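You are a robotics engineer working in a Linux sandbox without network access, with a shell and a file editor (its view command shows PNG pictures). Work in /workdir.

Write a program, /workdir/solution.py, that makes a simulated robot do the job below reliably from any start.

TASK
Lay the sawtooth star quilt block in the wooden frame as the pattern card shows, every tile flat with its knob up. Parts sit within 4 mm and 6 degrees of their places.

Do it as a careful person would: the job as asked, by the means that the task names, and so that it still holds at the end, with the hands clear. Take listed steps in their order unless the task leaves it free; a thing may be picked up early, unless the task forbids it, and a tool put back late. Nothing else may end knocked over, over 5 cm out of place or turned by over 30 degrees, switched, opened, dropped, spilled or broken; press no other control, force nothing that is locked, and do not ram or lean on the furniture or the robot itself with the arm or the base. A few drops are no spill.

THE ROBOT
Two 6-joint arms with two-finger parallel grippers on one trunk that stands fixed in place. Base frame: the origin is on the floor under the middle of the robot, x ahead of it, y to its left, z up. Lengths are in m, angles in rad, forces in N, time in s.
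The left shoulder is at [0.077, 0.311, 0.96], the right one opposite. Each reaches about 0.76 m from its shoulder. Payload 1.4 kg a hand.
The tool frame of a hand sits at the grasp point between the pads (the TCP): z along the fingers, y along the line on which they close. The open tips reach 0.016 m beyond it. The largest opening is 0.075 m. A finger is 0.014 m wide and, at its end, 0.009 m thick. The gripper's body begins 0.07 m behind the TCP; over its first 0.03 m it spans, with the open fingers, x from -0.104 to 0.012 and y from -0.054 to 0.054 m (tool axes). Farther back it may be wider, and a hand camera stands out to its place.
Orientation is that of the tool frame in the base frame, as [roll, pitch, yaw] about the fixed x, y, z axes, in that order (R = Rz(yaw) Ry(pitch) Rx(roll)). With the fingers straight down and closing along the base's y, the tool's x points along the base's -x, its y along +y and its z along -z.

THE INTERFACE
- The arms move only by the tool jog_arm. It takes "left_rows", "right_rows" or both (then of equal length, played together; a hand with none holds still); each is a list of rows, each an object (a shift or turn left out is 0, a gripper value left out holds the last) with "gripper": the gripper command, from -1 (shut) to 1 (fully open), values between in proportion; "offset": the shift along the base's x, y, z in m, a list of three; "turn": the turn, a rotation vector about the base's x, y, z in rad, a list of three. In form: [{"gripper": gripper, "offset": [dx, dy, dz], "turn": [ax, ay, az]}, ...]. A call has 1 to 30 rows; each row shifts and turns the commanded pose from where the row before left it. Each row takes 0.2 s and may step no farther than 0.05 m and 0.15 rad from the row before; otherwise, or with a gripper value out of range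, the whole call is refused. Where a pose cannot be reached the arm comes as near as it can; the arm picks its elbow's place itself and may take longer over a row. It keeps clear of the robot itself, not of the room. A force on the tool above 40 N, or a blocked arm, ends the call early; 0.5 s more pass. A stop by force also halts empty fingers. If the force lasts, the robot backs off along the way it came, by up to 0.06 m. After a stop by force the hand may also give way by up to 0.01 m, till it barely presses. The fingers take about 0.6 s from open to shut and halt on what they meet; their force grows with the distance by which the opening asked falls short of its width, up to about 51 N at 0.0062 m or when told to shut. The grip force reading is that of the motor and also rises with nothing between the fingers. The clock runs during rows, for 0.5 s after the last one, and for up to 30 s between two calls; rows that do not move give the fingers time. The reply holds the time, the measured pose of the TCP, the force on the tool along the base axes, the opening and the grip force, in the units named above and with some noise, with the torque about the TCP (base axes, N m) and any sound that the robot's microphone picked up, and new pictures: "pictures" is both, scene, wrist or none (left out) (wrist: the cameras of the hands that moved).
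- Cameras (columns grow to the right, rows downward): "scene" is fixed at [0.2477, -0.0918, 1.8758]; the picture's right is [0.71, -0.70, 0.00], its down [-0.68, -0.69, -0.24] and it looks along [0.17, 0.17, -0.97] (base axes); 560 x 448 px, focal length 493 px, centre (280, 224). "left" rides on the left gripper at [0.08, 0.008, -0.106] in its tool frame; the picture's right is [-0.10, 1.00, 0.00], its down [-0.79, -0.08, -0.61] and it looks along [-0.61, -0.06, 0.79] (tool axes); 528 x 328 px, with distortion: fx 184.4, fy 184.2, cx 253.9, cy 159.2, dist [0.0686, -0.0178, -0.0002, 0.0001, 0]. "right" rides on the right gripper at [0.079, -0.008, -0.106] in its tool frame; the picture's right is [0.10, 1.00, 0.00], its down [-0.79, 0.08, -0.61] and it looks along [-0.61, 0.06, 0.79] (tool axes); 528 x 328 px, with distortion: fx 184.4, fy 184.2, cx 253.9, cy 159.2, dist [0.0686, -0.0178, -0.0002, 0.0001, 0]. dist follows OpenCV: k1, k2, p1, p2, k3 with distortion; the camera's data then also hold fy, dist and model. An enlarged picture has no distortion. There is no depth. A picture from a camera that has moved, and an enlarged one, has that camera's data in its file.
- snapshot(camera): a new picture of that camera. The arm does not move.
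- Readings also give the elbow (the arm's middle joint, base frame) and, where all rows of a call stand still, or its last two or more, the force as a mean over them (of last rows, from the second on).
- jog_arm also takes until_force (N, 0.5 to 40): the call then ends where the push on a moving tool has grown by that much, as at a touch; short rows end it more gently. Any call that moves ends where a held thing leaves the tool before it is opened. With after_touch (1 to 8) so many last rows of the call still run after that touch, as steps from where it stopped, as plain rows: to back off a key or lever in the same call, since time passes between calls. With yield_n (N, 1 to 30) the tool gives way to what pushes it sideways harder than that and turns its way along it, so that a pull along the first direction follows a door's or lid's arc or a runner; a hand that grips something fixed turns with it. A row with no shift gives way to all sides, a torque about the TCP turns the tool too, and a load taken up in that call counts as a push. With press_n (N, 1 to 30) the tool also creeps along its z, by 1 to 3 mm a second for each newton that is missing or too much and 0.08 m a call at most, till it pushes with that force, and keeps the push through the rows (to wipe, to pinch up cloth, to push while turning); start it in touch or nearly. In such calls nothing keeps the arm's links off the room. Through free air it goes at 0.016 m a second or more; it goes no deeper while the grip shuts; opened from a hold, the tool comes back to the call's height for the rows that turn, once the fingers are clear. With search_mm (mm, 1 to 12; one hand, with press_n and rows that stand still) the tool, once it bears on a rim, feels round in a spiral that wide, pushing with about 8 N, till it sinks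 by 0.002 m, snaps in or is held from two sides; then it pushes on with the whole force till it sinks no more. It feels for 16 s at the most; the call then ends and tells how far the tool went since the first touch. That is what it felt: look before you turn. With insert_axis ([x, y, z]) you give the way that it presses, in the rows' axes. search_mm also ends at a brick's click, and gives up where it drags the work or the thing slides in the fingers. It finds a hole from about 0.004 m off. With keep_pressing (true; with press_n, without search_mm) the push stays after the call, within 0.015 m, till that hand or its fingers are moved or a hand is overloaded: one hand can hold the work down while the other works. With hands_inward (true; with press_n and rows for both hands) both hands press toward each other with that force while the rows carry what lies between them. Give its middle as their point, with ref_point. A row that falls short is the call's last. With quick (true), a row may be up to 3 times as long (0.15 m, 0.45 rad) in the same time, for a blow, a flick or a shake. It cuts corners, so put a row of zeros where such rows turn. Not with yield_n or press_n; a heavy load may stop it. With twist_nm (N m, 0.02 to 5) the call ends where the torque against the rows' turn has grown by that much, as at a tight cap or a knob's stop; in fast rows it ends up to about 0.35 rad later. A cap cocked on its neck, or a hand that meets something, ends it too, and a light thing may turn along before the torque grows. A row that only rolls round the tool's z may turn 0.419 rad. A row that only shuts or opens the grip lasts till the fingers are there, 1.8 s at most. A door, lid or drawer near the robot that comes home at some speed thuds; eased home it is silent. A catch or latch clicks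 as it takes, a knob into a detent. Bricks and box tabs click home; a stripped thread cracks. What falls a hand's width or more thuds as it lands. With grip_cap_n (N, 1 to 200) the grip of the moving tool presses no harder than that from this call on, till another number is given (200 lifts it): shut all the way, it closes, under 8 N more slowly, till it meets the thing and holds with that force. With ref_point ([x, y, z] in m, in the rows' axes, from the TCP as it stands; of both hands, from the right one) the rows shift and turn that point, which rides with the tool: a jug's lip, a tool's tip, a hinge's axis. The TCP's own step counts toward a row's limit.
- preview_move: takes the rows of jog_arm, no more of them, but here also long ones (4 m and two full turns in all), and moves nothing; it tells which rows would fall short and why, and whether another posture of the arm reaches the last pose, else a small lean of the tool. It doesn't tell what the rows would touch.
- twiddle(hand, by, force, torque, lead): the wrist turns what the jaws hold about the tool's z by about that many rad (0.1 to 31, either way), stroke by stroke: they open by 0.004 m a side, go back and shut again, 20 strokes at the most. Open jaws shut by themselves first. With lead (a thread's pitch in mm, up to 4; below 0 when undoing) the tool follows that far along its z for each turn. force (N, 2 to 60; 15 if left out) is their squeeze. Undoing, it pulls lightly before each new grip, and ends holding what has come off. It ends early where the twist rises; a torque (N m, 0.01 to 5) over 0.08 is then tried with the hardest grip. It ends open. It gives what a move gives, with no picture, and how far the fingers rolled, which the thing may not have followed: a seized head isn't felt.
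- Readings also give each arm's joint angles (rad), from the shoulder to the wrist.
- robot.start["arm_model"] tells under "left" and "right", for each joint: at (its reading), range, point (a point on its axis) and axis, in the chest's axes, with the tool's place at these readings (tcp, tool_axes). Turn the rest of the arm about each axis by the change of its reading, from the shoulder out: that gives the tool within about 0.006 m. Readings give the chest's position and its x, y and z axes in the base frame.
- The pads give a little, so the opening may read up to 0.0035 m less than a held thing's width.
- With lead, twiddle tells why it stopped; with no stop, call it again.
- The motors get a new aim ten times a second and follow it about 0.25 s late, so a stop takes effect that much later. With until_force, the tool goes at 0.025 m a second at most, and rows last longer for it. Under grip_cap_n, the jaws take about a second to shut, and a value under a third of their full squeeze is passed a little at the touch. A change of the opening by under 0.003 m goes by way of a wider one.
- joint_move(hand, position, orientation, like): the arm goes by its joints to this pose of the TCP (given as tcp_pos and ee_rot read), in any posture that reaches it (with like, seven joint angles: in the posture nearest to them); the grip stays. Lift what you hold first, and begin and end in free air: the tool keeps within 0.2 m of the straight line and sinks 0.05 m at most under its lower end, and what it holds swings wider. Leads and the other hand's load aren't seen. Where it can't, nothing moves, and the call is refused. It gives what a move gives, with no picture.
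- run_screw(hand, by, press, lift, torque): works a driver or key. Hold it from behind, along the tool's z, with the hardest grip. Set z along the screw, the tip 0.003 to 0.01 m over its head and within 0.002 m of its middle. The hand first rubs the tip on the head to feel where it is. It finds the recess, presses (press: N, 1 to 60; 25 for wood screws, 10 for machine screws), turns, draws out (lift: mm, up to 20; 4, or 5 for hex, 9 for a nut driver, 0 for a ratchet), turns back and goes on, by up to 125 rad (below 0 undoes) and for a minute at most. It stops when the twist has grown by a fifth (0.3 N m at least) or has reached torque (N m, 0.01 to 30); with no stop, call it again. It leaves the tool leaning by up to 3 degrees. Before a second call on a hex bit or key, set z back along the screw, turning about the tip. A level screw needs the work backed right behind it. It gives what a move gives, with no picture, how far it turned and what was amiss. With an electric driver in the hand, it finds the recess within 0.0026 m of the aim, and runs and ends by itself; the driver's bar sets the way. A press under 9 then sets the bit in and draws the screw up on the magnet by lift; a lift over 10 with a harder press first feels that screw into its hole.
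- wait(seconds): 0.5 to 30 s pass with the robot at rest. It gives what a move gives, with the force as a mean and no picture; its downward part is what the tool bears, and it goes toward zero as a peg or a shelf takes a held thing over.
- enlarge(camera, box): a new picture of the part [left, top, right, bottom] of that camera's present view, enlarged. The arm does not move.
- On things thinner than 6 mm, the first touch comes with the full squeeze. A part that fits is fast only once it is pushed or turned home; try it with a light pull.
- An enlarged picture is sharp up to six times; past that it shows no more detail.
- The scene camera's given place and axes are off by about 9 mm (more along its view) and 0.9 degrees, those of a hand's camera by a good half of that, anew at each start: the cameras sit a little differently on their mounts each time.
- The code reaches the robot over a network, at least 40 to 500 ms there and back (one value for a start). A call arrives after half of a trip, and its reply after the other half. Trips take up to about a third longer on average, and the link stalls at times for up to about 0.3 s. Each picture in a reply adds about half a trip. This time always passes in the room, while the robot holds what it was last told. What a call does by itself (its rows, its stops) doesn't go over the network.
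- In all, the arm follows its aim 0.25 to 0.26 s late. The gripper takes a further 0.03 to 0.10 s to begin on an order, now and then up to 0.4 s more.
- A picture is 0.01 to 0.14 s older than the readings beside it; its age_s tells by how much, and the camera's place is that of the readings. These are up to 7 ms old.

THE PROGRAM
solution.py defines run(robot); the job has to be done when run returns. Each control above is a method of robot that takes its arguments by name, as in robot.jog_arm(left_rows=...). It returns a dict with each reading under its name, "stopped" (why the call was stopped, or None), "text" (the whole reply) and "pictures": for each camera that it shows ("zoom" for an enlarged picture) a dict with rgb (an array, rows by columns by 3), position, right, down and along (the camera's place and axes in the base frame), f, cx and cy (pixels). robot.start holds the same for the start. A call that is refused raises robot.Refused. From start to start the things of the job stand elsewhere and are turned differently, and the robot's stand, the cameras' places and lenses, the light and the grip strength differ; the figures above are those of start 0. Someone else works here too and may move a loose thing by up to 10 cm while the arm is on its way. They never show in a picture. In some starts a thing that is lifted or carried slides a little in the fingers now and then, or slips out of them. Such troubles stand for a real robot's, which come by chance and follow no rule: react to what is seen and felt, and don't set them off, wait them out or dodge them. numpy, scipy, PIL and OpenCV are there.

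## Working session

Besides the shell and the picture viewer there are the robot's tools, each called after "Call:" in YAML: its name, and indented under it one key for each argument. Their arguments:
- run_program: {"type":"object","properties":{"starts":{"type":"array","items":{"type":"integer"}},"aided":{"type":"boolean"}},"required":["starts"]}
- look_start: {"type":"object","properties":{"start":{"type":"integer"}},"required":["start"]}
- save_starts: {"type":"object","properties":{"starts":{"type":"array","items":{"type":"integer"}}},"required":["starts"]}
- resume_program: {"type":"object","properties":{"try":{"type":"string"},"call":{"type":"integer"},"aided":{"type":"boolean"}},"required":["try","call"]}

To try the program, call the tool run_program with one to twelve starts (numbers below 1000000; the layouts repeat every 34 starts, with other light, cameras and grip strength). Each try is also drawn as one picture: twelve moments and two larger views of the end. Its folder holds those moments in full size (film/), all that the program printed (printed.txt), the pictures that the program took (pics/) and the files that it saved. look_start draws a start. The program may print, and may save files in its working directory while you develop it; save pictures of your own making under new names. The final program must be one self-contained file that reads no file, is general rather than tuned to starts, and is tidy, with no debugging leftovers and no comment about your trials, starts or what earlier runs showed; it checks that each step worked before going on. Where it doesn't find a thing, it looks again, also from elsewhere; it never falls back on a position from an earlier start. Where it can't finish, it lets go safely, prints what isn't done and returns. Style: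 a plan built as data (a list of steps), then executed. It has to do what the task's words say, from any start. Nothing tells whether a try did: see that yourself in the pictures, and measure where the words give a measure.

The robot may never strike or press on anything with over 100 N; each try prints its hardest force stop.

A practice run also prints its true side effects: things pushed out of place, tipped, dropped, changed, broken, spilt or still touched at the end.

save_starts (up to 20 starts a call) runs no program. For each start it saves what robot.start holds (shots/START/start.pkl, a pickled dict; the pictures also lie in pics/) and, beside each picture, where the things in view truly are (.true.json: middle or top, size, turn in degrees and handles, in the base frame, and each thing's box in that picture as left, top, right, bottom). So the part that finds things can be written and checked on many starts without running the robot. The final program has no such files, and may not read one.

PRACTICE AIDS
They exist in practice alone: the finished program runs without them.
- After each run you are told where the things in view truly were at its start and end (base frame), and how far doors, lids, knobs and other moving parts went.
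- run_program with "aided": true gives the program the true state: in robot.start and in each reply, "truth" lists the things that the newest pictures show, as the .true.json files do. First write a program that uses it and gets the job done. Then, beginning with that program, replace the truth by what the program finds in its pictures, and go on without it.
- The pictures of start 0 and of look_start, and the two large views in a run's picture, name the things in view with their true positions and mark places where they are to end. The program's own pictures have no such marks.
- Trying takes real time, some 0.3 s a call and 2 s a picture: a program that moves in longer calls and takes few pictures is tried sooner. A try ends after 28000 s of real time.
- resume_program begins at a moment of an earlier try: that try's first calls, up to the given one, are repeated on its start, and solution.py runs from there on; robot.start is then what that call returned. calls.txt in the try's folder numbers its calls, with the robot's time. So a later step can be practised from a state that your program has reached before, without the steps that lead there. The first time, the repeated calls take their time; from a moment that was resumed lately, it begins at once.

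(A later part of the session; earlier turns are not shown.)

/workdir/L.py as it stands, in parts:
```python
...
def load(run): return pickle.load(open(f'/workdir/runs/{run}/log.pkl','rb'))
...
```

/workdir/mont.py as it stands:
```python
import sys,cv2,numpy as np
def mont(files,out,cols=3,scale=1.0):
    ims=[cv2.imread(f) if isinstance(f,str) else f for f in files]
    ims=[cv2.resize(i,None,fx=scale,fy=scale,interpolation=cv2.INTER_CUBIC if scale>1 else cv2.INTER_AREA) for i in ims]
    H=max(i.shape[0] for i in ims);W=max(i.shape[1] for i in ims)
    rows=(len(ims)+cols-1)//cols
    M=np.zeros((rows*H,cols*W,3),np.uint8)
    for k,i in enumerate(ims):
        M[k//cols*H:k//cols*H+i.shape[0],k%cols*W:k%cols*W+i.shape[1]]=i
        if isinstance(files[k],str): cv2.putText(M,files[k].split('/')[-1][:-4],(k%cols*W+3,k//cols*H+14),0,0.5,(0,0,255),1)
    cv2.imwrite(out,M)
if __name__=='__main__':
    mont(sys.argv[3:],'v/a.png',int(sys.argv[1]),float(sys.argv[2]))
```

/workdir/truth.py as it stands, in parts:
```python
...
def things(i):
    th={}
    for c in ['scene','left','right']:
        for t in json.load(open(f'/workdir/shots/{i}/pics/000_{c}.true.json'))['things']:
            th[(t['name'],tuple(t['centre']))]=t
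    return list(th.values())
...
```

```bash
cd /workdir && cat src/e_routes.py
```

```text
# ---------------------------------------------------------------- choosing grasps and routes

HEADINGS = np.arange(24) * np.pi / 12
LEANS = np.radians([-20, -10, 0, 6, 12, 18, 24, 30, 35, 40, 44, 47])
OPENING = 0.03          # of the fingers about a knob
PAD = make_pose(shift=(0, 0, 0.009))    # where the fingers hold a knob, in the tool frame
RELAY_COST = 2.5        # of setting a tile down on its way, to take it anew
HARDEST_GRASP = 5.5     # a tile that costs more to grasp is first swept nearer
STROKE = np.array([0.07, 0, 0])         # of a sweep, in the tool frame; it also slants inward


def grasp_pose(heading, lean):
    """The hand's pose in a tile's axes: the pads on the knob, the tips just over the tile."""
    tips = (FINGER[0][0] - PAD[2, 3]) * np.cos(lean) + FINGER_NEAR * abs(np.sin(lean))
    return hand_pose((0, 0, TILE_THICK + 0.0025 + tips), heading, lean) @ inv(PAD)


def swept(hands, share):
    """Where hands that sweep a knob stand after this share of their stroke."""
    across = hands[..., :3, :3] @ STROKE
    outward = hands[..., :3, 2] * [1, 1, 0]
    moved = hands.copy()
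    moved[..., :3, 3] += share * (across - 0.2 * norm(STROKE) * outward / norm(outward, axis=-1, keepdims=True))
    return moved


GRASPS = np.array([[grasp_pose(heading, lean) for lean in LEANS] for heading in HEADINGS])
BULK = np.vstack([CAMERA, *np.linspace(PALM[4:], np.roll(PALM[4:], 1, 0), 3, endpoint=False)])
TIPS = np.array([(x, sign * (OPENING / 2 + thick / 2), z) for z, far, thick in FINGER[:2]
                 for x in (far, FINGER_NEAR) for sign in (1, -1)])


@dataclass
class Room:
    """What a hand has to keep clear of."""
    frame: np.ndarray
    card: np.ndarray
    tiles: list         # their poses
    spoiled: list       # the arms and poses with which something has failed

    def clearance(self, points):
        """How far the points stay off the board, the frame, the tiles and the card."""
        x, y, z = np.moveaxis(apply(inv(self.frame), points), -1, 0)
        clear = np.minimum(z, np.maximum(np.maximum(abs(x), abs(y)) - FRAME_OUTER, z - FRAME_TOP))
        for pose in self.tiles:
            off = points - pose[:3, 3]
            clear = np.minimum(clear, np.maximum(norm(off[..., :2], axis=-1) - 0.025, off[..., 2] - KNOB_TOP))
        if self.card is not None:
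            x, y, z = np.moveaxis(apply(inv(self.card), points), -1, 0)
            clear = np.minimum(clear, np.max([abs(y) - 1.4 * CARD_BLOCK, x - 0.8 * CARD_BLOCK, z], 0))
        return clear

    def cost(self, arm, hands):
        """How awkward each of these poses is for an arm; infinite if it cannot take it."""
        joints = arm.calibration.joints(arm.side, hands)
        easy = np.clip(joints, LOWER + [0.3, 0.2, 0.75, 0.3, 0.3, 0.3], UPPER - 0.3)
        cost = 6 * ((joints - easy) ** 2).sum(-1) + joints[..., 4:] ** 2 @ [0.6, 0.06] + 3 * (1 + hands[..., 2, 2])
        cost[((joints < LOWER) | (joints > UPPER)).any(-1)] = np.inf
        reached = np.isfinite(cost)
        hands = hands[reached]
        axes, places = np.swapaxes(hands[:, :3, :3], 1, 2), hands[:, None, :3, 3]
        clear = np.minimum(self.clearance(BULK @ axes + places).min(-1), off_stand(hands))
        crowding = np.where(clear > 0.002, 2 * np.maximum(1 - clear / 0.03, 0) ** 2, np.inf)
        for pose in self.tiles:
            off = TIPS @ axes + places - apply(pose, UP * KNOB_TOP)
            crowding += 2 * ((norm(off[..., :2], axis=-1) < KNOB_RADIUS + 0.006) & (off[..., 2] < 0.003)).any(-1)
        for other, pose in self.spoiled:
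            if other is arm:
                crowding += 1.5 * np.exp(-norm((hands - pose) * [2, 2, 2, 25], axis=(1, 2)) ** 2)
        cost[reached] += crowding
        return cost

    def slot_cost(self, arm, hands):
        """The same at a slot, where a hand that leans far has a poor view of the frame."""
        return self.cost(arm, hands) + 14 * np.maximum(hands[..., 2, 2] + np.cos(0.61), 0) / np.sin(0.61)

    def grasp_cost(self, arms, pose):
        return min(self.cost(arm, pose @ GRASPS).min() for arm in arms)

    def sweeps(self, arm, pose, side):
        """The poses from which the shut fingers sweep a knob to the left (side 1) or right, and their costs.

        The hand is rolled on its side, where it reaches farther; the more it slants, the more the knob goes inward."""
        x, y, _ = pose[:3, 3] - ROOTS[arm.side]
        slants = np.array([0, 0.15, 0.3])
        rolled = make_pose((0, 0, side * np.pi / 2), (0, 0, -FINGER[0][0]))
        hands = np.array([[flat_pose(apply(pose, UP * TILE_THICK), np.arctan2(y, x) + side * slant)
                           @ hand_pose((0.007, -side * 0.021, 0.005), 0, lean) @ rolled
                           for slant in slants] for lean in np.radians([25, 35, 40, 45, 48, 51, 54, 57])])
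        return hands, np.max([self.cost(arm, swept(hands, share)) for share in (0, 0.5, 1)], 0) - 3 * slants

    def sweep_side(self, arms, pose):
        """To which side a tile has the shortest way to a place where it can be grasped."""
        def remoteness(shift):
            moved = make_pose(shift=(0, shift, 0)) @ pose
            reach = min(norm((moved[:3, 3] - root)[:2]) for root in ROOTS.values())
            return min(self.grasp_cost(arms, moved), 100 * reach) + 8 * abs(shift)

        return np.sign(min(np.arange(-0.275, 0.3, 0.05), key=remoteness))


class Routes:
    """The least costs of getting a tile into a slot.

    It goes in from the first of the spots, the frame's plate; the others serve on the way there."""

    def __init__(self, arms, room, slot, spots):
        self.room = room
        self.goals = room.frame @ np.array(slot.turns())
        self.rests = np.array([[flat_pose(place, yaw) for yaw in HEADINGS] for place, _ in spots])
        self.inserting = {arm: room.slot_cost(arm, self.goals[:, None, None] @ GRASPS).min(0) for arm in arms}
        turned = (np.arange(len(HEADINGS))[:, None] + np.arange(len(HEADINGS))) % len(HEADINGS)
        # Costs by spot, the tile's yaw, the grasp's heading and its lean.
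        at_spots = {arm: room.cost(arm, self.rests[:, :1, None] @ GRASPS)[:, turned] for arm in arms}
        relays = RELAY_COST + np.array([[extra] for _, extra in spots])
        self.carrying = {arm: np.full(GRASPS.shape[:2], np.inf) for arm in arms}
        for _ in range(3):
            self.lying = np.min([(at_spots[arm] + self.carrying[arm]).min((2, 3)) for arm in arms], 0)
            self.lying[0] = np.min([(at_spots[arm][0] + self.onward(arm, True)).min((1, 2)) for arm in arms], 0)
            self.lying += relays
            self.carrying = {arm: (at_spots[arm] + self.lying[..., None, None]).min((0, 1)) for arm in arms}

    def onward(self, arm, from_plate):
        """The cost of the rest of the way, by the grasp with which an arm takes the tile."""
        return np.minimum(self.carrying[arm], self.inserting[arm]) if from_plate else self.carrying[arm]

    def destination(self, arm, may_insert, plate_free):
        """Where the arm best puts the tile that it holds, and whether that is the slot."""
        inserting = self.room.slot_cost(arm, self.goals @ inv(arm.grip)) + (0 if may_insert else np.inf)
        resting = self.room.cost(arm, self.rests @ inv(arm.grip)) + np.minimum(self.lying, 100)
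        resting[0] += 0 if plate_free else 1000
        costs = np.r_[inserting, resting.ravel()]
        if not np.isfinite(costs.min()):
            raise Trouble("there is nowhere to put the tile")
        best = costs.argmin()
        return [*self.goals, *self.rests.reshape(-1, 4, 4)][best], best < len(self.goals)
```

```bash
cd /workdir && sed -n 1,320p src/f_job.py
```

```text
# ---------------------------------------------------------------- the job

CARRY_HEIGHT = 0.052        # over the board
PICK_HOVER = 0.03
LINE_UP_HEIGHT = 0.005      # of a tile over the frame's rim
MOVES_PER_SLOT = 18
DODGES = 0.0007 * np.array([[0, 0, 0], [1, 1, 0], [-1, -1, 0], [1, -1, 0]])    # for a tile that does not go in
# Places to look at: in the base frame for the frame; from the frame for the card and the tiles.
FRAME_LOOKOUTS = [(0.42, -0.03), (0.45, -0.2), (0.45, 0.15), (0.55, 0.0), (0.3, 0.0)]
CARD_LOOKOUTS = [(0.3, 0), (0.3, 0.15), (0.3, -0.15), (0.2, 0), (0.4, 0), (0.25, 0.35), (0.25, -0.35)]
TILE_LOOKOUTS = [(-0.08, 0.3), (0.17, 0.32), (0.2, 0.0), (-0.12, 0.0), (-0.08, -0.3), (0.17, -0.32)]
MORE_LOOKOUTS = [(x, y) for y in (-0.5, -0.18, 0.18, 0.5) for x in (-0.15, 0.05, 0.27)]


class Job:
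    def __init__(self, robot):
        self.link, self.calibration = Link(robot), Calibration()
        self.arms = [Arm(self.link, side, self.calibration) for side in ROOTS]
        self.slots = block_slots()
        self.tiles = []         # the loose tiles that are known
        self.ground = []        # places where tiles have lain, so the table is there
        self.card = None
        self.doubted = []       # the slots whose tiles may have been pushed
        self.spoiled = []       # the arms and poses with which something has failed
        self.working = None     # the arm that is out over the table
        import debug; debug.CLOCK[0] = lambda: self.link.readings["time_s"]  #D

    # ------------------------------------------------------------ getting about

    @property
    def frame(self):
        return self.calibration.frame()

    def laid(self):
        return [slot for slot in self.slots if slot.laid is not None]

    def in_frame(self, pose):
        return abs(apply(inv(self.frame), pose[:3, 3])[:2]).max() < FRAME_OUTER

    def on_plate(self, pose):
        return apart(pose, self.frame) < 0.03 and tilt_of(pose) < 0.13

    def room(self, without=None):
        poses = [tile.pose for tile in self.tiles if tile is not without]
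        return Room(self.frame, self.card, poses + [self.frame @ slot.laid for slot in self.laid()], self.spoiled)

    def go(self, arm, hand, width=None):
        """Travel to a pose, once the other arm is out of the way."""
        if self.working not in (arm, None):
            self.park(self.working)
        self.working = arm
        arm.travel(hand, self.frame[2, 3] + CARRY_HEIGHT, width)

    def park(self, arm):
        rest = forward(arm.side, [0.7 * OUTWARD[arm.side], 0.1, 1.75, 1.29, 0, 0])
        arm.travel(rest, self.frame[2, 3] + 2 * CARRY_HEIGHT)
        self.working = None if self.working is arm else self.working

    def look_over(self, place, standoff, arms=None, swing=0.0):
        """Point the camera of the better placed arm at a place, turned by swing from straight on."""
        back = make_pose(shift=(0, 0, -standoff))
        hands = np.array([hand_pose(place, heading, lean) @ back for heading in HEADINGS
                          for lean in np.radians([0, 10, 20, 30, 40, 50])])
        options = []
        for arm in arms or self.arms:
            rolls = self.calibration.joints(arm.side, hands)[:, 5]
            costs = self.room().cost(arm, hands) + (rolls - swing) ** 2 + 0.3 * (arm is not self.working)
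            options.append((costs.min(), arm, hands[costs.argmin()]))
        cost, arm, hand = min(options, key=lambda option: option[0])
        if not np.isfinite(cost):
            return self.look_over(place, standoff + 0.06, arms, swing) if standoff < 0.5 else None
        self.go(arm, hand, None if arm.tile else WIDEST)
        return arm

    # ------------------------------------------------------------ finding things

    def knobs(self, frame, but=None):
        return [apply(frame @ slot.laid, knob_body()) for slot in self.laid() if slot is not but]

    def sight_frame(self, arm, view, error, search=False):
        """The frame's pose as this picture shows it, or None. The calibration and the view learn from it."""
        guess = spot_frame(view, self.frame[2, 3]) if search else self.frame
        loose = [(tile, tile.pose) for tile in self.tiles] + ([(arm.tile, view.hand @ arm.grip)] if arm.tile else [])
        bodies = [apply(pose, part) for tile, pose in loose if self.in_frame(pose)
                  for part in (tile_body(tile.kind), knob_body())]
        fit = fit_frame(view, guess, error, bodies + self.knobs(guess))
        spread = np.sqrt(np.diag(inv(fit.information)))
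        dbg("frame", fit.support, fit.samples, 1000 * difference(fit.pose, self.frame), "sd", 1000 * spread)  #D
        if fit.support < 0.6 or fit.samples < 100 or tilt_of(fit.pose) > 0.15 or spread[3:].max() > 0.004:
            return None
        quarters = round((yaw_of(self.frame) - yaw_of(fit.pose)) / (np.pi / 2))
        fit.pose = fit.pose @ flat_pose((0, 0, 0), quarters * np.pi / 2)
        self.calibration.learn(arm.side, arm.joints, view, fit)
        change = arm.hand @ inv(view.hand)
        view.hand, view.camera = arm.hand, change @ view.camera
        return change @ fit.pose

    def sight_over_frame(self, arm):
        """A picture from close over the frame, and the frame's pose in it."""
        expected = inv(arm.hand) @ self.frame
        view = arm.look((0.008, 0, 0.026), 320)
        frame = self.sight_frame(arm, view, 0.007)
        if frame is None:
            view = arm.look()
            frame = self.sight_frame(arm, view, 0.025)
        if frame is None:
            self.find_frame([arm])
        if frame is None or apart(frame, arm.hand @ expected) > 0.015:
            raise Trouble("the frame is not where it was")
        return view, frame

    def find_frame(self, arms=None):
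        """Look for the frame where it was last seen, then all over the table."""
        for place in [self.frame[:2, 3], *FRAME_LOOKOUTS]:
            arm = self.look_over((*place, self.frame[2, 3]), 0.22, arms)
            if arm and self.sight_frame(arm, arm.look(), 0.02, search=True) is not None:
                return
        raise Trouble("the frame was not found")

    def calibrate(self, arm):
        """Learn where an arm's camera sits and how its readings err."""
        for place in FRAME_LOOKOUTS:
            if self.look_over((*place, self.frame[2, 3]), 0.22, [arm]) and arm.find_fingers():
                break
        else:
            raise Trouble(f"the {arm.side} camera does not make out its fingers")
        if self.sight_frame(arm, arm.look(), 0.02, search=True) is None:
            self.find_frame([arm])
        for standoff, swing in ((0.12, 1.2), (0.12, -1.2), (0.1, 0)):
            self.look_over(self.frame[:3, 3], standoff, [arm], swing)
            view = arm.look_at(self.frame[:3, 3], 0.4)
            if self.sight_frame(arm, view, 0.02) is None:
                self.sight_frame(arm, arm.look(), 0.02, search=True)

    def read_card(self):
        for offset in CARD_LOOKOUTS:
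            arm = self.look_over(self.frame[:3, 3] + (*offset, 0.08), 0.36)
            if not arm:
                continue
            wide = arm.look()
            for outline in many_coloured(wide)[:3]:
                ray = np.r_[(outline.mean(0) - wide.centre) / wide.f, 1]
                view = arm.look(apply(arm.mount, ray), 2.6 * np.ptp(outline, axis=0).max())
                for block in filter(None, (read_block(view, shape, self.slots) for shape in many_coloured(view))):
                    self.card, colours = block
                    for slot, colour in zip(self.slots, colours):
                        slot.colour = colour
                    dbg("card", self.card[:3, 3], self.card[:3, 2], view.camera[:3, 3], [c[0] for c in colours])  #D
                    return
        raise Trouble("the pattern card could not be read")

    def missing(self, colour):
        """How many tiles of a colour are neither laid nor known to lie about."""
        wanted = sum(slot.colour == colour and slot.laid is None for slot in self.slots)
        return wanted - sum(tile.colour == colour for tile in self.tiles)

    def unknown_patches(self, view, colour):
        """Places with a patch of a colour that no known thing accounts for."""
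        known = [tile.pose for tile in self.tiles if tile.colour == colour]
        known += [self.frame @ slot.laid for slot in self.laid() if slot.colour == colour]
        outline = OUTLINES[KIND_OF[colour]]
        bodies = [apply(pose, prism(outline * 1.35, -0.003, TILE_THICK + 0.003)) for pose in known]
        if colour == "yellow":
            bodies.append(apply(self.frame, prism(ring(12)[:, :2] * (PLATE_HALF + 0.003), FRAME_TOP, FRAME_TOP + 0.001)))
        places = colour_patches(view, colour, self.frame[2, 3] + 0.005, view.covering(bodies))
        return [place for place in places if place[0] > 0.1 and apply(inv(self.card), place)[2] > -0.02
                and min(norm((place - root)[:2]) for root in ROOTS.values()) < 0.8]

    def sunk(self, pose):
        """Whether a loose tile may lie down between the frame's rim and its plate."""
        return self.in_frame(pose) and apart(pose, self.frame) > PLATE_HALF

    def note_tile(self, view, colour, place):
        """Add the tile that a picture shows near place to the known ones."""
        fit = spot_tile(view, colour, place - UP * 0.005, 0.03, self.sunk(flat_pose(place)))
        height = fit.pose[2, 3] - self.frame[2, 3]
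        dbg("spot", colour, fit.support, fit.samples, fit.pose[:3, 3] * 1000, np.degrees(tilt_of(fit.pose)), np.degrees(yaw_of(fit.pose)))  #D
        if fit.support < 0.45 or fit.samples < 45 or not -0.035 < height < 0.05 or tilt_of(fit.pose) > 0.9:
            return
        if any(slot.colour == colour and apart(self.frame @ slot.laid, fit.pose) < 0.012 for slot in self.laid()):
            return
        self.tiles = [tile for tile in self.tiles if tile.colour != colour or apart(tile.pose, fit.pose) > 0.02]
        self.tiles.append(Tile(colour, fit.pose))
        self.ground.append(fit.pose[:2, 3])

    def scan(self, arm):
        """Look closely at whatever the arm's camera shows that may be an unknown tile."""
        wide, tried = arm.look(), []
        while True:
            places = [(colour, place) for colour in KIND_OF if self.missing(colour) > 0
                      for place in self.unknown_patches(wide, colour)
                      if norm(wide.local(place)) < 0.55 and all(norm(place - other) > 0.015 for other in tried)]
            if not places:
                return
            place = min((place for _, place in places), key=lambda place: norm(wide.local(place)))
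            view = arm.look_at(place, 0.26)
            tried.append(place)
            for colour, other in places:
                if other is place or view.sees(view.project(other + ring(6) * 0.035)[None]).all():
                    tried.append(other)
                    self.note_tile(view, colour, other)

    def survey(self, lookouts=TILE_LOOKOUTS):
        """Look over the table till all tiles are known."""
        for offset in lookouts:
            if all(self.missing(colour) <= 0 for colour in KIND_OF):
                return
            arm = self.look_over(self.frame[:3, 3] + (*offset, 0), 0.22)
            if arm:
                self.scan(arm)
        dbg("missing", [self.missing(colour) for colour in KIND_OF])  #D

    def search_near(self, place):
        """Find a tile again that is no longer where it was. On the sunflower, a yellow one makes no patch."""
        self.survey([place[:2] - self.frame[:2, 3]])
        arm = self.missing("yellow") > 0 and self.look_over(self.frame[:3, 3], 0.12)
        if arm:
            plate = apply(self.frame, UP * (FRAME_TOP + 0.005))
            self.note_tile(arm.look_at(plate, 0.2), "yellow", plate)
        self.survey()

    def sight_tile(self, arm, tile, error):
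        """Measure a loose tile anew; one that is gone is searched for.

        On the plate, whose height the same picture tells, the measure is exact."""
        view, frame = None, None
        if self.on_plate(tile.pose):
            view, frame = self.sight_over_frame(arm)
        view = view or arm.look_at(apply(tile.pose, UP * TILE_THICK), 0.17)
        sunk = self.sunk(tile.pose)
        fit = fit_tile(view, tile.colour, tile.pose, min(error, 0.008), slack_of(0.15, 0.2, 0.01, 0.01), sunk=sunk)
        if fit.support < 0.62:
            other = spot_tile(view, tile.colour, tile.pose[:3, 3], 0.03 + error, sunk)
            fit = other if other.support > fit.support + 0.05 and tilt_of(other.pose) < 0.9 else fit
        dbg("tile", tile.colour, fit.support, fit.samples, 1000 * difference(fit.pose, tile.pose))  #D
        if frame is not None and self.on_plate(fit.pose):
            seat = inv(frame) @ fit.pose
            fit = fit_flat(view, tile.colour, frame @ flat_pose((*seat[:2, 3], FRAME_TOP), yaw_of(seat)), 0.003)
            dbg("plate", fit.support, fit.samples, 1000 * difference(inv(frame) @ fit.pose, seat))  #D
        if fit.support < 0.4 or fit.samples < 35:
            self.tiles.remove(tile)
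            self.search_near(tile.pose[:3, 3])
            raise Trouble(f"a {tile.colour} tile is not where it was")
        tile.pose = min(Slot(tile.kind, fit.pose).turns(), key=lambda pose: norm(pose - tile.pose))

    # ------------------------------------------------------------ taking and setting down

    def free_spots(self, kind, room):
        """Places to set a tile down, the plate first, each with a cost that is least close to the frame."""
        radius = norm(OUTLINES[kind], axis=1).max()
        ground = cv2.convexHull(np.float32([*self.ground, *square_outline(FRAME_OUTER, room.frame[:3, 3])]))
        spots = [(apply(room.frame, UP * FRAME_TOP), 0.0)]
        for x, y in product(np.arange(-0.2, 0.21, 0.04), np.arange(-0.4, 0.41, 0.04)):
            place = room.frame[:3, 3] + (x, y, 0)
            off_frame = abs(apply(inv(room.frame), place)).max() - FRAME_OUTER
            off_tiles = min((norm((pose[:3, 3] - place)[:2]) for pose in room.tiles), default=1) - 0.045
            if min(off_frame, off_tiles) > radius + 0.008 and cv2.pointPolygonTest(ground, place[:2], False) > 0:
                spots.append((place, 2.0 * (abs(x - 0.02) + radius > 0.155 or abs(y) + radius > 0.32)))
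        return spots

    def routes(self, tile, slot=None):
        """The routes of a tile into this slot or, if it is of another colour, into its own next one."""
        own = [other for other in self.slots if other.colour == tile.colour]
        slot = slot if slot in own else min(own, key=lambda other: other.laid is not None)
        room = self.room(tile if self.in_frame(tile.pose) else None)
        return Routes(self.arms, room, slot, self.free_spots(tile.kind, room))

    def grasps(self, arm, tile, routes):
        """The poses in which an arm might take a tile, and the cost of the whole way from each."""
        hands = tile.pose @ GRASPS
        return hands, self.room(tile).cost(arm, hands) + routes.onward(arm, self.on_plate(tile.pose))

    def approach(self, arm, tile, options, width):
        """Bring the hand to the cheapest of the poses at a tile that options() lists with their costs."""
        for attempt in range(4):
            hands, costs = options()
            costs = costs + min(attempt, 1) * norm(hands[..., :3, :3] - arm.hand[:3, :3], axis=(-1, -2))
            if not np.isfinite(costs.min()):
                raise Trouble(f"the {arm.side} arm cannot get at the {tile.colour} tile")
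            grasp = inv(tile.pose) @ hands.reshape(-1, 4, 4)[costs.argmin()]
            hover = tile.pose @ raised(grasp, PICK_HOVER)
            off = difference(hover, arm.hand)
            if attempt and norm(off[:3]) < 0.3 and norm(off[3:5]) < 0.014:
                break
            self.go(arm, hover, width)
            self.sight_tile(arm, tile, 0.015)
        else:
            self.spoiled.append((arm, tile.pose @ grasp))
            raise Trouble(f"the {arm.side} hand does not come over the {tile.colour} tile")
        dbg("grasp", arm.side, costs.min(), np.degrees(np.pi - tilt_of(grasp)), arm.joints_for(tile.pose @ grasp))  #D
        arm.slide(tile.pose @ raised(grasp, 0.003))
        axes = (tile.pose @ flat_pose((0, 0, 0), np.arctan2(-grasp[0, 1], grasp[1, 1])))[:3, :3].T
        weights = block_diag(axes / [[0.025], [0.08], [0.08]], axes / [[0.002], [0.004], [0.0016]])
        for rounds_left in (3, 2, 1, 0):
            self.sight_tile(arm, tile, 0.005)
            goal = tile.pose @ grasp @ PAD
            error = difference(goal, arm.hand @ PAD)
            dbg("pick error", norm(weights @ error), 1000 * axes @ error[:3], 1000 * axes @ error[3:])  #D
            if norm(error[3:]) > 0.025:
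                raise Trouble(f"the {tile.colour} tile has moved")
            if norm(weights @ error) < 1.4 or not rounds_left:
                return
            arm.trim(PAD, goal, weights, 3)

    def pick(self, arm, tile, routes):
        """Take a tile by its knob. Tells whether its pose in the fingers is known exactly."""
        self.approach(arm, tile, lambda: self.grasps(arm, tile, routes), OPENING)
        grip = inv(arm.hand) @ tile.pose
        arm.set_width(0.0)
        if not arm.gripping:
            dbg("width", arm.width)  #D
            self.spoiled.append((arm, arm.hand))
            self.back_off(arm)
            raise Trouble(f"the fingers missed the knob of a {tile.colour} tile")
        self.tiles.remove(tile)
        grip[1, 3] -= apply(grip, UP * (TILE_THICK + KNOB_TOP) / 2)[1]
        arm.tile, arm.grip = tile, grip
        exact = self.on_plate(tile.pose)
        if exact:
            fit = arm.sight_held(arm.look(apply(grip, UP * TILE_THICK), 230))
```

```bash
cd /workdir && sed -n 320,620p src/f_job.py; cat src/g_dev.py; cat debug.py
```

```text
            fit = arm.sight_held(arm.look(apply(grip, UP * TILE_THICK), 230))
            exact = fit.support > 0.4 and fit.samples > 35
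            arm.grip = fit.pose if exact else grip
        arm.slide(raised(arm.hand, PICK_HOVER))
        arm.check_grip()
        return exact

    def back_off(self, arm):
        """Open the fingers and lift them off the knob."""
        arm.set_width(OPENING)
        arm.tile = arm.grip = None
        arm.slide(raised(arm.hand, PICK_HOVER + 0.005))

    def set_down(self, arm, pose):
        """Put the held tile on the plate or on a free spot."""
        tile = arm.tile
        self.go(arm, raised(pose, 0.025) @ inv(arm.grip))
        arm.check_grip()
        if self.on_plate(pose):
            seat = inv(self.frame) @ pose
            pose = self.sight_over_frame(arm)[1] @ seat
        arm.slide(raised(pose, 0.003) @ inv(arm.grip))
        tolerances = np.array([0.1, 0.1, 0.2, 0.008, 0.008, 0.002])
        arm.trim(arm.grip, raised(pose, 0.0015), np.diag(1 / tolerances), 2, free=False)
        arm.check_grip()
        held = arm.hand @ arm.grip
        dbg("set down", 1000 * difference(held, pose))  #D
        tile.pose = flat_pose((*held[:2, 3], pose[2, 3]), yaw_of(held))
        self.tiles.append(tile)
        self.back_off(arm)
        self.sight_tile(arm, tile, 0.008)

    def let_go(self):
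        """Put down a tile that is still held after a trouble; one that has left the fingers is searched for."""
        for arm in self.arms:
            if arm.tile and arm.gripping:
                arm.tile.pose = arm.hand @ arm.grip
                plate_free = not any(self.in_frame(tile.pose) for tile in self.tiles)
                self.set_down(arm, self.routes(arm.tile).destination(arm, False, plate_free)[0])
            elif arm.tile:
                place = (arm.hand @ arm.grip)[:3, 3]
                self.back_off(arm)
                self.search_near(place)

    def sweep(self, tile):
        """Push a tile that no hand can well grasp sideways and inward by its knob. Tells whether an arm could."""
        side = self.room(tile).sweep_side(self.arms, tile.pose)

        def sweeps(arm):
            return self.room(tile).sweeps(arm, tile.pose, side)

        arm = min(self.arms, key=lambda arm: sweeps(arm)[1].min())
        dbg("sweep", tile.colour, 1000 * tile.pose[:3, 3], side, arm.side, sweeps(arm)[1].min())  #D
        if not np.isfinite(sweeps(arm)[1].min()):
            return False
        self.approach(arm, tile, lambda: sweeps(arm), 0.0)
        start = arm.hand
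        arm.slide(swept(start, 1))
        tile.pose = nudged(tile.pose, 0.65 * difference(arm.hand, start) * [0, 0, 0, 1, 1, 0])
        arm.slide(raised(arm.hand, PICK_HOVER))
        self.sight_tile(arm, tile, 0.015)
        return True

    # ------------------------------------------------------------ laying a tile in the frame

    def gaps(self, kind, pose):
        """The gaps that a tile at this pose in the frame leaves to what is about it."""
        outline = underside(kind, pose)[:, :2]
        others = [underside(slot.kind, slot.laid)[:, :2] for slot in self.laid() if apart(slot.laid, pose) < 0.075]
        to_rim = FRAME_INNER - (outline @ ring(4)[:, :2].T).max(0)
        return np.r_[to_rim, [gap(outline, other) for other in [square_outline(PLATE_HALF), *others]]]

    def roomiest(self, kind, pose):
        """The pose near this one that leaves the widest gaps."""
        def tightness(shift):
            gaps = self.gaps(kind, make_pose(shift=(*shift / 1000, 0)) @ pose)
            return np.log(np.exp(-gaps / 0.0005).sum()) + 0.15 * shift @ shift

        shift = minimize(tightness, np.zeros(2), method="Powell", options={"xtol": 0.02, "ftol": 0.001}).x
        return make_pose(shift=(*shift / 1000, 0)) @ pose

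    def line_up(self, arm, entry, dodge):
        """Bring the held tile to where the shoulder's arc leads it through entry, a pose in the frame's axes.

        Gives its height over entry."""
        kind = arm.tile.kind
        for _ in range(9):
            view, frame = self.sight_over_frame(arm)
            arm.check_grip(view)
            frame = frame @ make_pose(shift=dodge)
            goal, held = frame @ entry, arm.hand @ arm.grip
            arc = arm.jacobian(arm.grip)[:, SHOULDER]
            arc /= arc[5]
            height = held[2, 3] - goal[2, 3]
            arriving = nudged(held, -arc * height)
            off, ready = difference(goal, arriving), nudged(goal, arc * LINE_UP_HEIGHT)
            room = self.gaps(kind, inv(frame) @ arriving).min()
            lowest = underside(kind, inv(frame) @ held)[:, 2].min() - FRAME_TOP
            dbg("insert", "h", 1000 * height, 1000 * lowest, "off", 1000 * off, "room", 1000 * room)  #D
            if (height < 0.008 and norm(off[:2]) < 0.035 and norm(off[3:5]) < 0.0015
                    and room > self.gaps(kind, entry).min() - 0.00055):
                return height
            if lowest < 0.0015:
                arm.heave(LINE_UP_HEIGHT - lowest)
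            elif norm(off[3:5]) > 0.02 or norm(off[:3]) > 0.15:
                self.go(arm, raised(ready, 0.02) @ inv(arm.grip))
            elif height > 0.016 or norm(off[:3]) > 0.06:
                arm.slide(raised(ready, 0.003) @ inv(arm.grip))
                continue
            along_arc = np.eye(3) - np.outer(arc[3:] - UP, UP)
            weights = block_diag(np.diag([1 / 0.022, 1 / 0.022, 1 / 0.011]), along_arc / [[0.0004], [0.0004], [0.002]])
            arm.trim(arm.grip, ready, weights)
        raise Trouble(f"the {arm.tile.colour} tile cannot be lined up")

    def sink(self, arm, height):
        """Lower the held tile, which is this high over the rim, into the frame. Gives the frame's pose once it is in."""
        for _ in range(2):
            arm.heave(-height - 0.0045)
            frame = self.sight_over_frame(arm)[1]
            arm.check_grip()
            heights = underside(arm.tile.kind, inv(frame) @ arm.hand @ arm.grip)[:, 2] - FRAME_TOP
            dbg("sunk", 1000 * heights)  #D
            if heights.max() < -0.0012:
                return frame
            height = heights.mean()
        arm.heave(LINE_UP_HEIGHT - height)
        return None

    def insert(self, arm, slot, goal):
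        """Lay the held tile in its slot; goal is its pose there, in the frame's axes."""
        entry = raised(self.roomiest(slot.kind, goal), FRAME_TOP - FLOOR_TOP)
        dbg("entry", 1000 * difference(entry, goal)[3:5], 1000 * self.gaps(slot.kind, entry).min())  #D
        self.go(arm, self.frame @ raised(entry, 0.024) @ inv(arm.grip))
        for dodge in DODGES:
            frame = self.sink(arm, self.line_up(arm, entry, dodge))
            if frame is not None:
                break
            self.doubt(slot)
        else:
            self.spoiled.append((arm, arm.hand))
            raise Trouble(f"the {slot.colour} tile does not go in")
        snug = make_pose(shift=slot.snug + UP * 0.003) @ (goal if slot.snug.any() else self.roomiest(slot.kind, goal))
        tolerances = np.array([0.05, 0.05, 0.03, 0.0008, 0.0008, 0.002])
        arm.trim(arm.grip, frame @ snug, np.diag(1 / tolerances), 2, free=False)
        dbg("release", 1000 * difference(inv(frame) @ arm.hand @ arm.grip, goal))  #D
        slot.laid = make_pose(shift=slot.snug / 2) @ goal
        self.doubted.insert(0, slot)
        self.back_off(arm)
        if self.lies_right(slot, *self.sight_over_frame(arm)):
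            self.doubted.remove(slot)

    # ------------------------------------------------------------ checking laid tiles

    def doubt(self, slot):
        """Note that the tiles about a slot have to be looked at again."""
        self.doubted += [other for other in self.laid()
                         if apart(other.pose, slot.pose) < 0.07 and other not in self.doubted]

    def lies_right(self, slot, view, frame):
        """Whether a picture shows a slot's tile flat in its place; if so, its pose is noted."""
        hidden = view.covering(self.knobs(frame, slot))
        fit = fit_tile(view, slot.colour, frame @ slot.laid, 0.004, slack_of(0.1, 0.1, 0.004, 0.004), hidden, True)
        pose = inv(frame) @ fit.pose
        dbg("judge", slot.colour, fit.support, fit.samples, 1000 * slot.error(pose))  #D
        if fit.support < 0.45 or fit.samples < 40 or tilt_of(pose) > 0.08 or pose[2, 3] > FLOOR_TOP + 0.0045:
            return False
        flat = flat_pose((*pose[:2, 3], FLOOR_TOP), yaw_of(pose))
        fit = fit_flat(view, slot.colour, frame @ flat, 0.002, hidden, True)
        error = slot.error(inv(frame) @ fit.pose)
        dbg("laid", fit.support, 1000 * error[2:5])  #D
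        if fit.support < 0.4 or abs(error[2]) > 0.08 or norm(error[3:5]) > 0.0034:
            return False
        slot.laid = inv(frame) @ fit.pose
        return True

    def inspect(self):
        """Look at the doubted tiles, if need be from several sides; one that lies wrong counts as loose again."""
        sights = []
        while self.doubted:
            slot = self.doubted[0]
            right = any(self.lies_right(slot, *sight) for sight in sights[-2:])
            for standoff, swing in ((0.07, 0), (0.055, 0.8), (0.055, -0.8)):
                arm = not right and self.look_over(apply(self.frame, slot.pose[:3, 3]), standoff, swing=swing)
                if arm:
                    sights.append(self.sight_over_frame(arm))
                    right = self.lies_right(slot, *sights[-1])
            self.doubted.remove(slot)
            if not right:
                self.tiles.append(Tile(slot.colour, self.frame @ slot.laid))
                slot.laid = None
                self.doubt(slot)
                raise Trouble(f"a {slot.colour} tile does not lie right")

    # ------------------------------------------------------------ the steps of the plan

    def next_tiles(self, colour):
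        """The tiles to choose from for a slot of this colour; what lies loose in the frame goes first."""
        inside = sorted((tile for tile in self.tiles if self.in_frame(tile.pose)),
                        key=lambda tile: (tile.colour == colour and self.on_plate(tile.pose), -tile.pose[2, 3]))
        if not inside and not any(tile.colour == colour for tile in self.tiles):
            self.survey(TILE_LOOKOUTS + MORE_LOOKOUTS)
        tiles = inside[:1] or [tile for tile in self.tiles if tile.colour == colour]
        if not tiles:
            raise Trouble(f"no {colour} tile was found")
        return tiles

    def advance(self, slot):
        """Bring a tile one stage nearer to a slot: within reach, onto the plate, or from there in."""
        tiles = self.next_tiles(slot.colour)
        routes = self.routes(tiles[0], slot)
        cost, arm, tile = min(((self.grasps(arm, tile, routes)[1].min() + 0.3 * (arm is not self.working), arm, tile)
                               for arm in self.arms for tile in tiles), key=lambda option: option[0])
        dbg("choose", slot.colour, slot.pose[:2, 3] * 1000, cost, arm.side, tile.colour, tile.pose[:3, 3] * 1000)  #D
        if not self.in_frame(tile.pose) and self.room(tile).grasp_cost(self.arms, tile.pose) > HARDEST_GRASP:
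            if self.sweep(tile):
                return
        exact = self.pick(arm, tile, routes)
        wanted = tile.colour == slot.colour and not any(self.in_frame(other.pose) for other in self.tiles)
        pose, direct = routes.destination(arm, exact and wanted, wanted)
        pose = self.frame @ inv(routes.room.frame) @ pose if direct or self.on_plate(pose) else pose
        dbg("destination", direct, pose[:3, 3] * 1000, arm.joints_for(pose @ inv(arm.grip)))  #D
        if direct:
            self.insert(arm, slot, inv(self.frame) @ pose)
        else:
            self.set_down(arm, pose)

    def lay(self, last):
        """Work till all slots up to this one are filled, starting afresh after each trouble."""
        while True:
            slots = [slot for slot in self.slots[:self.slots.index(last) + 1]
                     if (slot.laid is None or slot in self.doubted) and slot.moves < MOVES_PER_SLOT]
            if not slots:
                return
            if self.link.readings["time_s"] > TIME_LIMIT: return  #D
            slots[0].moves += 1
            try:
                self.let_go()
                if self.doubted and not any(self.sunk(tile.pose) for tile in self.tiles):
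                    self.inspect()
                else:
                    self.advance(next(slot for slot in slots + self.slots if slot.laid is None))
            except Trouble as trouble:
                print(f"Trying again: {trouble}.")
                dbg("TROUBLE", trouble)  #D

    def check_block(self):
        """Look over all laid tiles once more, and mend what is wrong."""
        self.doubted = self.laid()
        self.lay(self.slots[:LIMIT][-1])


def carry_out(step, *arguments):
    """Do a step of the plan, in up to three attempts. Tells whether it worked."""
    for _ in range(3):
        try:
            step(*arguments)
            return True
        except Trouble as trouble:
            print(f"Trouble: {trouble}.")
            dbg("TROUBLE", trouble)  #D
        finally:  #D
            save()  #D
    return False


def run(robot):
    job = Job(robot)
    parking = [(job.park, arm) for arm in job.arms]
    plan = [*parking,
            *((job.calibrate, arm) for arm in job.arms),
            (job.read_card,),
            (job.survey,),
            *((job.lay, slot) for slot in job.slots[:LIMIT]),
            (job.check_block,)]
    for step in plan:
        if not carry_out(*step):
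            break
    for step in [(job.let_go,), *parking]:
        carry_out(*step)
    unsure = [f"{slot.colour or ''} {slot.kind}".strip() for slot in job.slots
              if slot.laid is None or slot in job.doubted]
    print(f"Not laid: {', '.join(unsure)}." if unsure else "The block is laid.")
LIMIT = 16  #D
TIME_LIMIT = 2600  #D
import numpy as np,pickle,cv2
LOG={}; TEXT=[]; CLOCK=[lambda:0]
def fmt(a):
    if isinstance(a,np.ndarray): return np.array2string(a,precision=2,suppress_small=True,max_line_width=300)
    if isinstance(a,(float,np.floating)): return f'{a:.3f}'
    return str(a)
def dbg(*a):
    line=f"{CLOCK[0]():6.1f} v{len(LOG.get('views',[]))-1} "+' '.join(map(fmt,a))
    with open('dbg.txt','a') as f: f.write(line+'\n')
def record(kind,**k):
    if 'picture' in k:
        p=dict(k['picture']); p['png']=cv2.imencode('.jpg',p.pop('rgb'),[cv2.IMWRITE_JPEG_QUALITY,98,cv2.IMWRITE_JPEG_SAMPLING_FACTOR,cv2.IMWRITE_JPEG_SAMPLING_FACTOR_444])[1]; k['picture']=p
    LOG.setdefault(kind,[]).append(k)
def save(): pickle.dump(LOG,open('log.pkl','wb'))
```

```bash
cd /workdir && cat chk.py truth.py; grep -n "def measure_grip" -A32 src_ctx5/*.py | head -60; ls shots | head -50
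```

```text
# offline planning check on the true layouts
from quilt import *
from truth import things,start
import sys
class Rb:
    def __init__(s,i): s.start=start(i)
for i in map(int,sys.argv[1:]):
    job=Job(Rb(i)); T=things(i); F=[t for t in T if 'frame' in t['name']][0]
    job.calibration.state[48:51]=(*F['centre'][:2],0.748)
    for t in T:
        if 'tile' in t['name']:
            job.tiles.append(Tile({'sq':'green','sm':'red','la':'blue'}[t['name'][:2]],flat_pose((*t['centre'][:2],t['centre'][2]-0.012),np.radians(t['yaw'])))); job.ground.append(t['centre'][:2])
    out=[]
    for t in job.tiles:
        c=min(job.room(t).cost(a,t.pose@GRASPS).min() for a in job.arms)
        if c>1.8: out.append((t.kind,t.pose[:3,3].round(3).tolist(),round(float(c),1)))
    sl=[min(job.room().slot_cost(a,(job.frame@s.pose)@GRASPS).min() for a in job.arms) for s in job.slots]
    print(i,F['centre'][:2],'slot max %.2f'%max(sl),out)
import json,pickle,numpy as np
def things(i):
    th={}
    for c in ['scene','left','right']:
        for t in json.load(open(f'/workdir/shots/{i}/pics/000_{c}.true.json'))['things']:
            th[(t['name'],tuple(t['centre']))]=t
    return list(th.values())
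def start(i): return pickle.load(open(f'/workdir/shots/{i}/start.pkl','rb'))
0
1
10
11
12
13
14
15
16
17
18
19
2
20
21
22
23
24
25
26
27
28
29
3
30
31
32
33
4
5
6
7
8
9
```

```bash
cd /workdir && grep -n "grip" src_ctx5/*.py | head -60; python3 - <<'E'
from truth import *
for t in things(26): print(t['name'],t['centre'],t.get('size'),t.get('yaw'))
E
```

```text
src_ctx5/d_arm.py:165:    """One arm: moves that allow for its joints' friction, its gripper and its camera."""
src_ctx5/d_arm.py:174:        self.tile = self.grip = None    # the held tile and its pose in the tool frame
src_ctx5/d_arm.py:190:        return self.link.readings[f"{self.side}_gripper_width"]
src_ctx5/d_arm.py:227:            rows[0]["gripper"] = 2 * width / WIDEST - 1
src_ctx5/d_arm.py:269:            bodies.append(apply(self.grip, tile_body(self.tile.kind)))
src_ctx5/d_arm.py:332:        record("views", side=self.side, q=self.joints, width=self.width, picture=picture, camera=view.camera, hand=hand, grip=self.grip, frame=self.calibration.frame(), time=self.link.readings["time_s"])  #D
src_ctx5/e_routes.py:95:        costs = np.r_[self.room.slot_cost(arm, self.goals @ inv(arm.grip)) + (0 if direct else np.inf),
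src_ctx5/e_routes.py:96:                      self.room.cost(arm, relays @ inv(arm.grip)) + np.minimum(self.lying.ravel(), 100)]
src_ctx5/f_job.py:72:        held = [apply(view.hand @ arm.grip, tile_body(arm.tile.kind))] if arm.tile else []
src_ctx5/f_job.py:246:        view = arm.look(apply(arm.grip, UP * TILE_THICK), 230 if arm.tile.kind == "large" else 170)
src_ctx5/f_job.py:247:        tile, guess, hidden = arm.tile, view.hand @ arm.grip, view.covering(bodies)
src_ctx5/f_job.py:254:        dbg("held", fit.support, fit.samples, 1000 * difference(inv(view.hand) @ pose, arm.grip), arm.width)  #D
src_ctx5/f_job.py:257:        arm.grip = inv(view.hand) @ pose
src_ctx5/f_job.py:260:    def gripping(arm):
src_ctx5/f_job.py:290:        if not self.gripping(arm):
src_ctx5/f_job.py:296:        arm.tile, arm.grip = tile, inv(arm.hand) @ tile.pose
src_ctx5/f_job.py:297:        arm.grip[1, 3] = 0
src_ctx5/f_job.py:300:        dbg("grip", 1000 * difference(inv(arm.grip), grasp))  #D
src_ctx5/f_job.py:305:        arm.tile = arm.grip = None
src_ctx5/f_job.py:311:        self.go(arm, raised(pose, 0.025) @ inv(arm.grip))
src_ctx5/f_job.py:313:        arm.slide(raised(pose, 0.003) @ inv(arm.grip))
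src_ctx5/f_job.py:314:        arm.trim(arm.grip, raised(pose, 0.001), np.diag(1 / np.array([0.1, 0.1, 0.2, 0.01, 0.01, 0.002])), 2)
src_ctx5/f_job.py:315:        tile.pose = flat_pose((*(arm.hand @ arm.grip)[:2, 3], pose[2, 3]), yaw_of(arm.hand @ arm.grip))
src_ctx5/f_job.py:364:        self.go(arm, self.frame @ raised(goal, depth + 0.024) @ inv(arm.grip))
src_ctx5/f_job.py:369:            held = inv(frame) @ view.hand @ arm.grip
src_ctx5/f_job.py:382:            arc = block_diag(frame[:3, :3].T, frame[:3, :3].T) @ arm.jacobian(arm.grip)[:, SHOULDER]
src_ctx5/f_job.py:392:            if not np.isfinite(self.room().cost(arm, [ready] @ inv(arm.grip))[0]):
src_ctx5/f_job.py:395:                self.go(arm, raised(ready, 0.02) @ inv(arm.grip))
src_ctx5/f_job.py:397:                arm.slide(raised(ready, 0.005) @ inv(arm.grip))
src_ctx5/f_job.py:400:                sink = (held[2, 3] - FRAME_TOP + 0.0045) / -arm.jacobian(arm.grip)[5, SHOULDER]
src_ctx5/f_job.py:407:                arm.trim(arm.grip, ready, weights)
src_ctx5/f_job.py:412:        arm.trim(arm.grip, shift @ snug, np.diag(1 / np.array([0.05, 0.05, 0.03, 0.0008, 0.0008, 0.0015])), 2)
src_ctx5/f_job.py:413:        dbg("release", 1000 * difference(inv(shift) @ arm.hand @ arm.grip, goal))  #D
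src_ctx5/f_job.py:460:            place = (arm.hand @ arm.grip)[:3, 3]
src_ctx5/f_job.py:465:                arm.tile = arm.grip = None
src_ctx5/f_job.py:485:        dbg("destination", direct, pose[:3, 3] * 1000, arm.joints_for(pose @ inv(arm.grip)))  #D
quilt block frame [0.52, -0.09, 0.755] [0.216, 0.216, 0.015] -90.0
square tile [0.371, -0.138, 0.758] [0.044, 0.044, 0.024] 82.0
square tile [0.774, -0.264, 0.752] [0.044, 0.044, 0.024] 87.0
square tile [0.557, 0.247, 0.76] [0.044, 0.044, 0.024] 134.0
square tile [0.547, -0.285, 0.76] [0.044, 0.044, 0.024] 5.0
large triangle tile [0.54, 0.095, 0.76] [0.088, 0.044, 0.024] 164.0
large triangle tile [0.381, -0.418, 0.761] [0.088, 0.044, 0.024] -63.0
large triangle tile [0.735, 0.051, 0.752] [0.088, 0.044, 0.024] 130.0
large triangle tile [0.651, -0.365, 0.76] [0.088, 0.044, 0.024] 94.0
small triangle tile [0.353, 0.172, 0.751] [0.044, 0.044, 0.024] -151.0
small triangle tile [0.751, -0.12, 0.752] [0.044, 0.044, 0.024] 110.0
small triangle tile [0.668, -0.155, 0.76] [0.044, 0.044, 0.024] 162.0
small triangle tile [0.739, -0.425, 0.752] [0.044, 0.044, 0.024] 6.0
small triangle tile [0.536, -0.449, 0.757] [0.044, 0.044, 0.024] -22.0
small triangle tile [0.369, 0.013, 0.758] [0.044, 0.044, 0.024] -173.0
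small triangle tile [0.474, -0.285, 0.76] [0.044, 0.044, 0.024] 72.0
```

```bash
cd /workdir && cat L.py; ls runs | tail -12; cat > t46.py <<'E'
import pickle,glob,numpy as np
for d in sorted(glob.glob('runs/015_*')):
    L=pickle.load(open(d+'/log.pkl','rb'))
    for side in ('left','right'):
        g=[v['grip'] for v in L['views'] if v['side']==side and v['grip'] is not None and v['width']<0.016]
        if not g: continue
        g=np.array(g)
        t=g[:,1,2]*1000; y=(g[:,1,3]+g[:,1,2]*0.0165)*1000
        print(d,side,len(g),'axis.y',np.percentile(t,[10,25,50,75,90]).round(0),'knob y',np.percentile(y,[10,25,50,75,90]).round(2))
E
OMP_NUM_THREADS=1 python3 t46.py
```

```text
"""log helpers"""
import pickle,glob,cv2,numpy as np
import quilt as Q
from quilt import *
from mont import mont
np.set_printoptions(precision=2,suppress=True,linewidth=200)
def load(run): return pickle.load(open(f'/workdir/runs/{run}/log.pkl','rb'))
def mkview(d):
    p=dict(d['picture']); p['rgb']=cv2.imdecode(p['png'],cv2.IMREAD_COLOR)
    v=View(p,d['camera'],d['hand']); v.hidden=v.covering([apply(d['hand'],b) for b in [*finger_bodies(d['width']),PALM]]); v.raw=p['rgb']; return v
def img(d,label=None):
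    im=cv2.imdecode(d['picture']['png'],cv2.IMREAD_COLOR)[...,::-1].copy()
    if label is not None: cv2.putText(im,str(label),(4,16),0,0.6,(0,0,255),2)
    return im
def show(log,idx,cols=3,scale=1.0,out='v/a.png'):
    mont([cv2.resize(img(log['views'][i],i),(528,328)) for i in idx],out,cols,scale)
def draw(v,pose,edges,sc=2,im=None):
    if im is None: im=cv2.resize(v.raw[...,::-1].astype(np.uint8),None,fx=sc,fy=sc,interpolation=cv2.INTER_CUBIC)
    E=edges(apply(inv(pose),v.camera[:3,3]))
    for u,m in zip(v.project(apply(pose,E[:,:3])),E[:,9]): cv2.circle(im,tuple(np.round((u+.5)*sc-.5).astype(int).tolist()),1,[(255,255,0),(255,255,0),(0,255,0),(255,0,255),(0,0,255)][int(m)],-1)
    return im
if __name__=='__main__':
    import sys
    show(load(sys.argv[1]),[int(a) for a in sys.argv[4:]],int(sys.argv[2]),float(sys.argv[3]))
014_start5
014_start7
015_start11
015_start16
015_start22
015_start3
015_start5
015_start7
016_start13
016_start23
016_start26
016_start31Traceback (most recent call last):
  File "/workdir/t46.py", line 5, in <module>
    g=[v['grip'] for v in L['views'] if v['side']==side and v['grip'] is not None and v['width']<0.016]
                          ~^^^^^^^^^
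KeyError: 'views'
```

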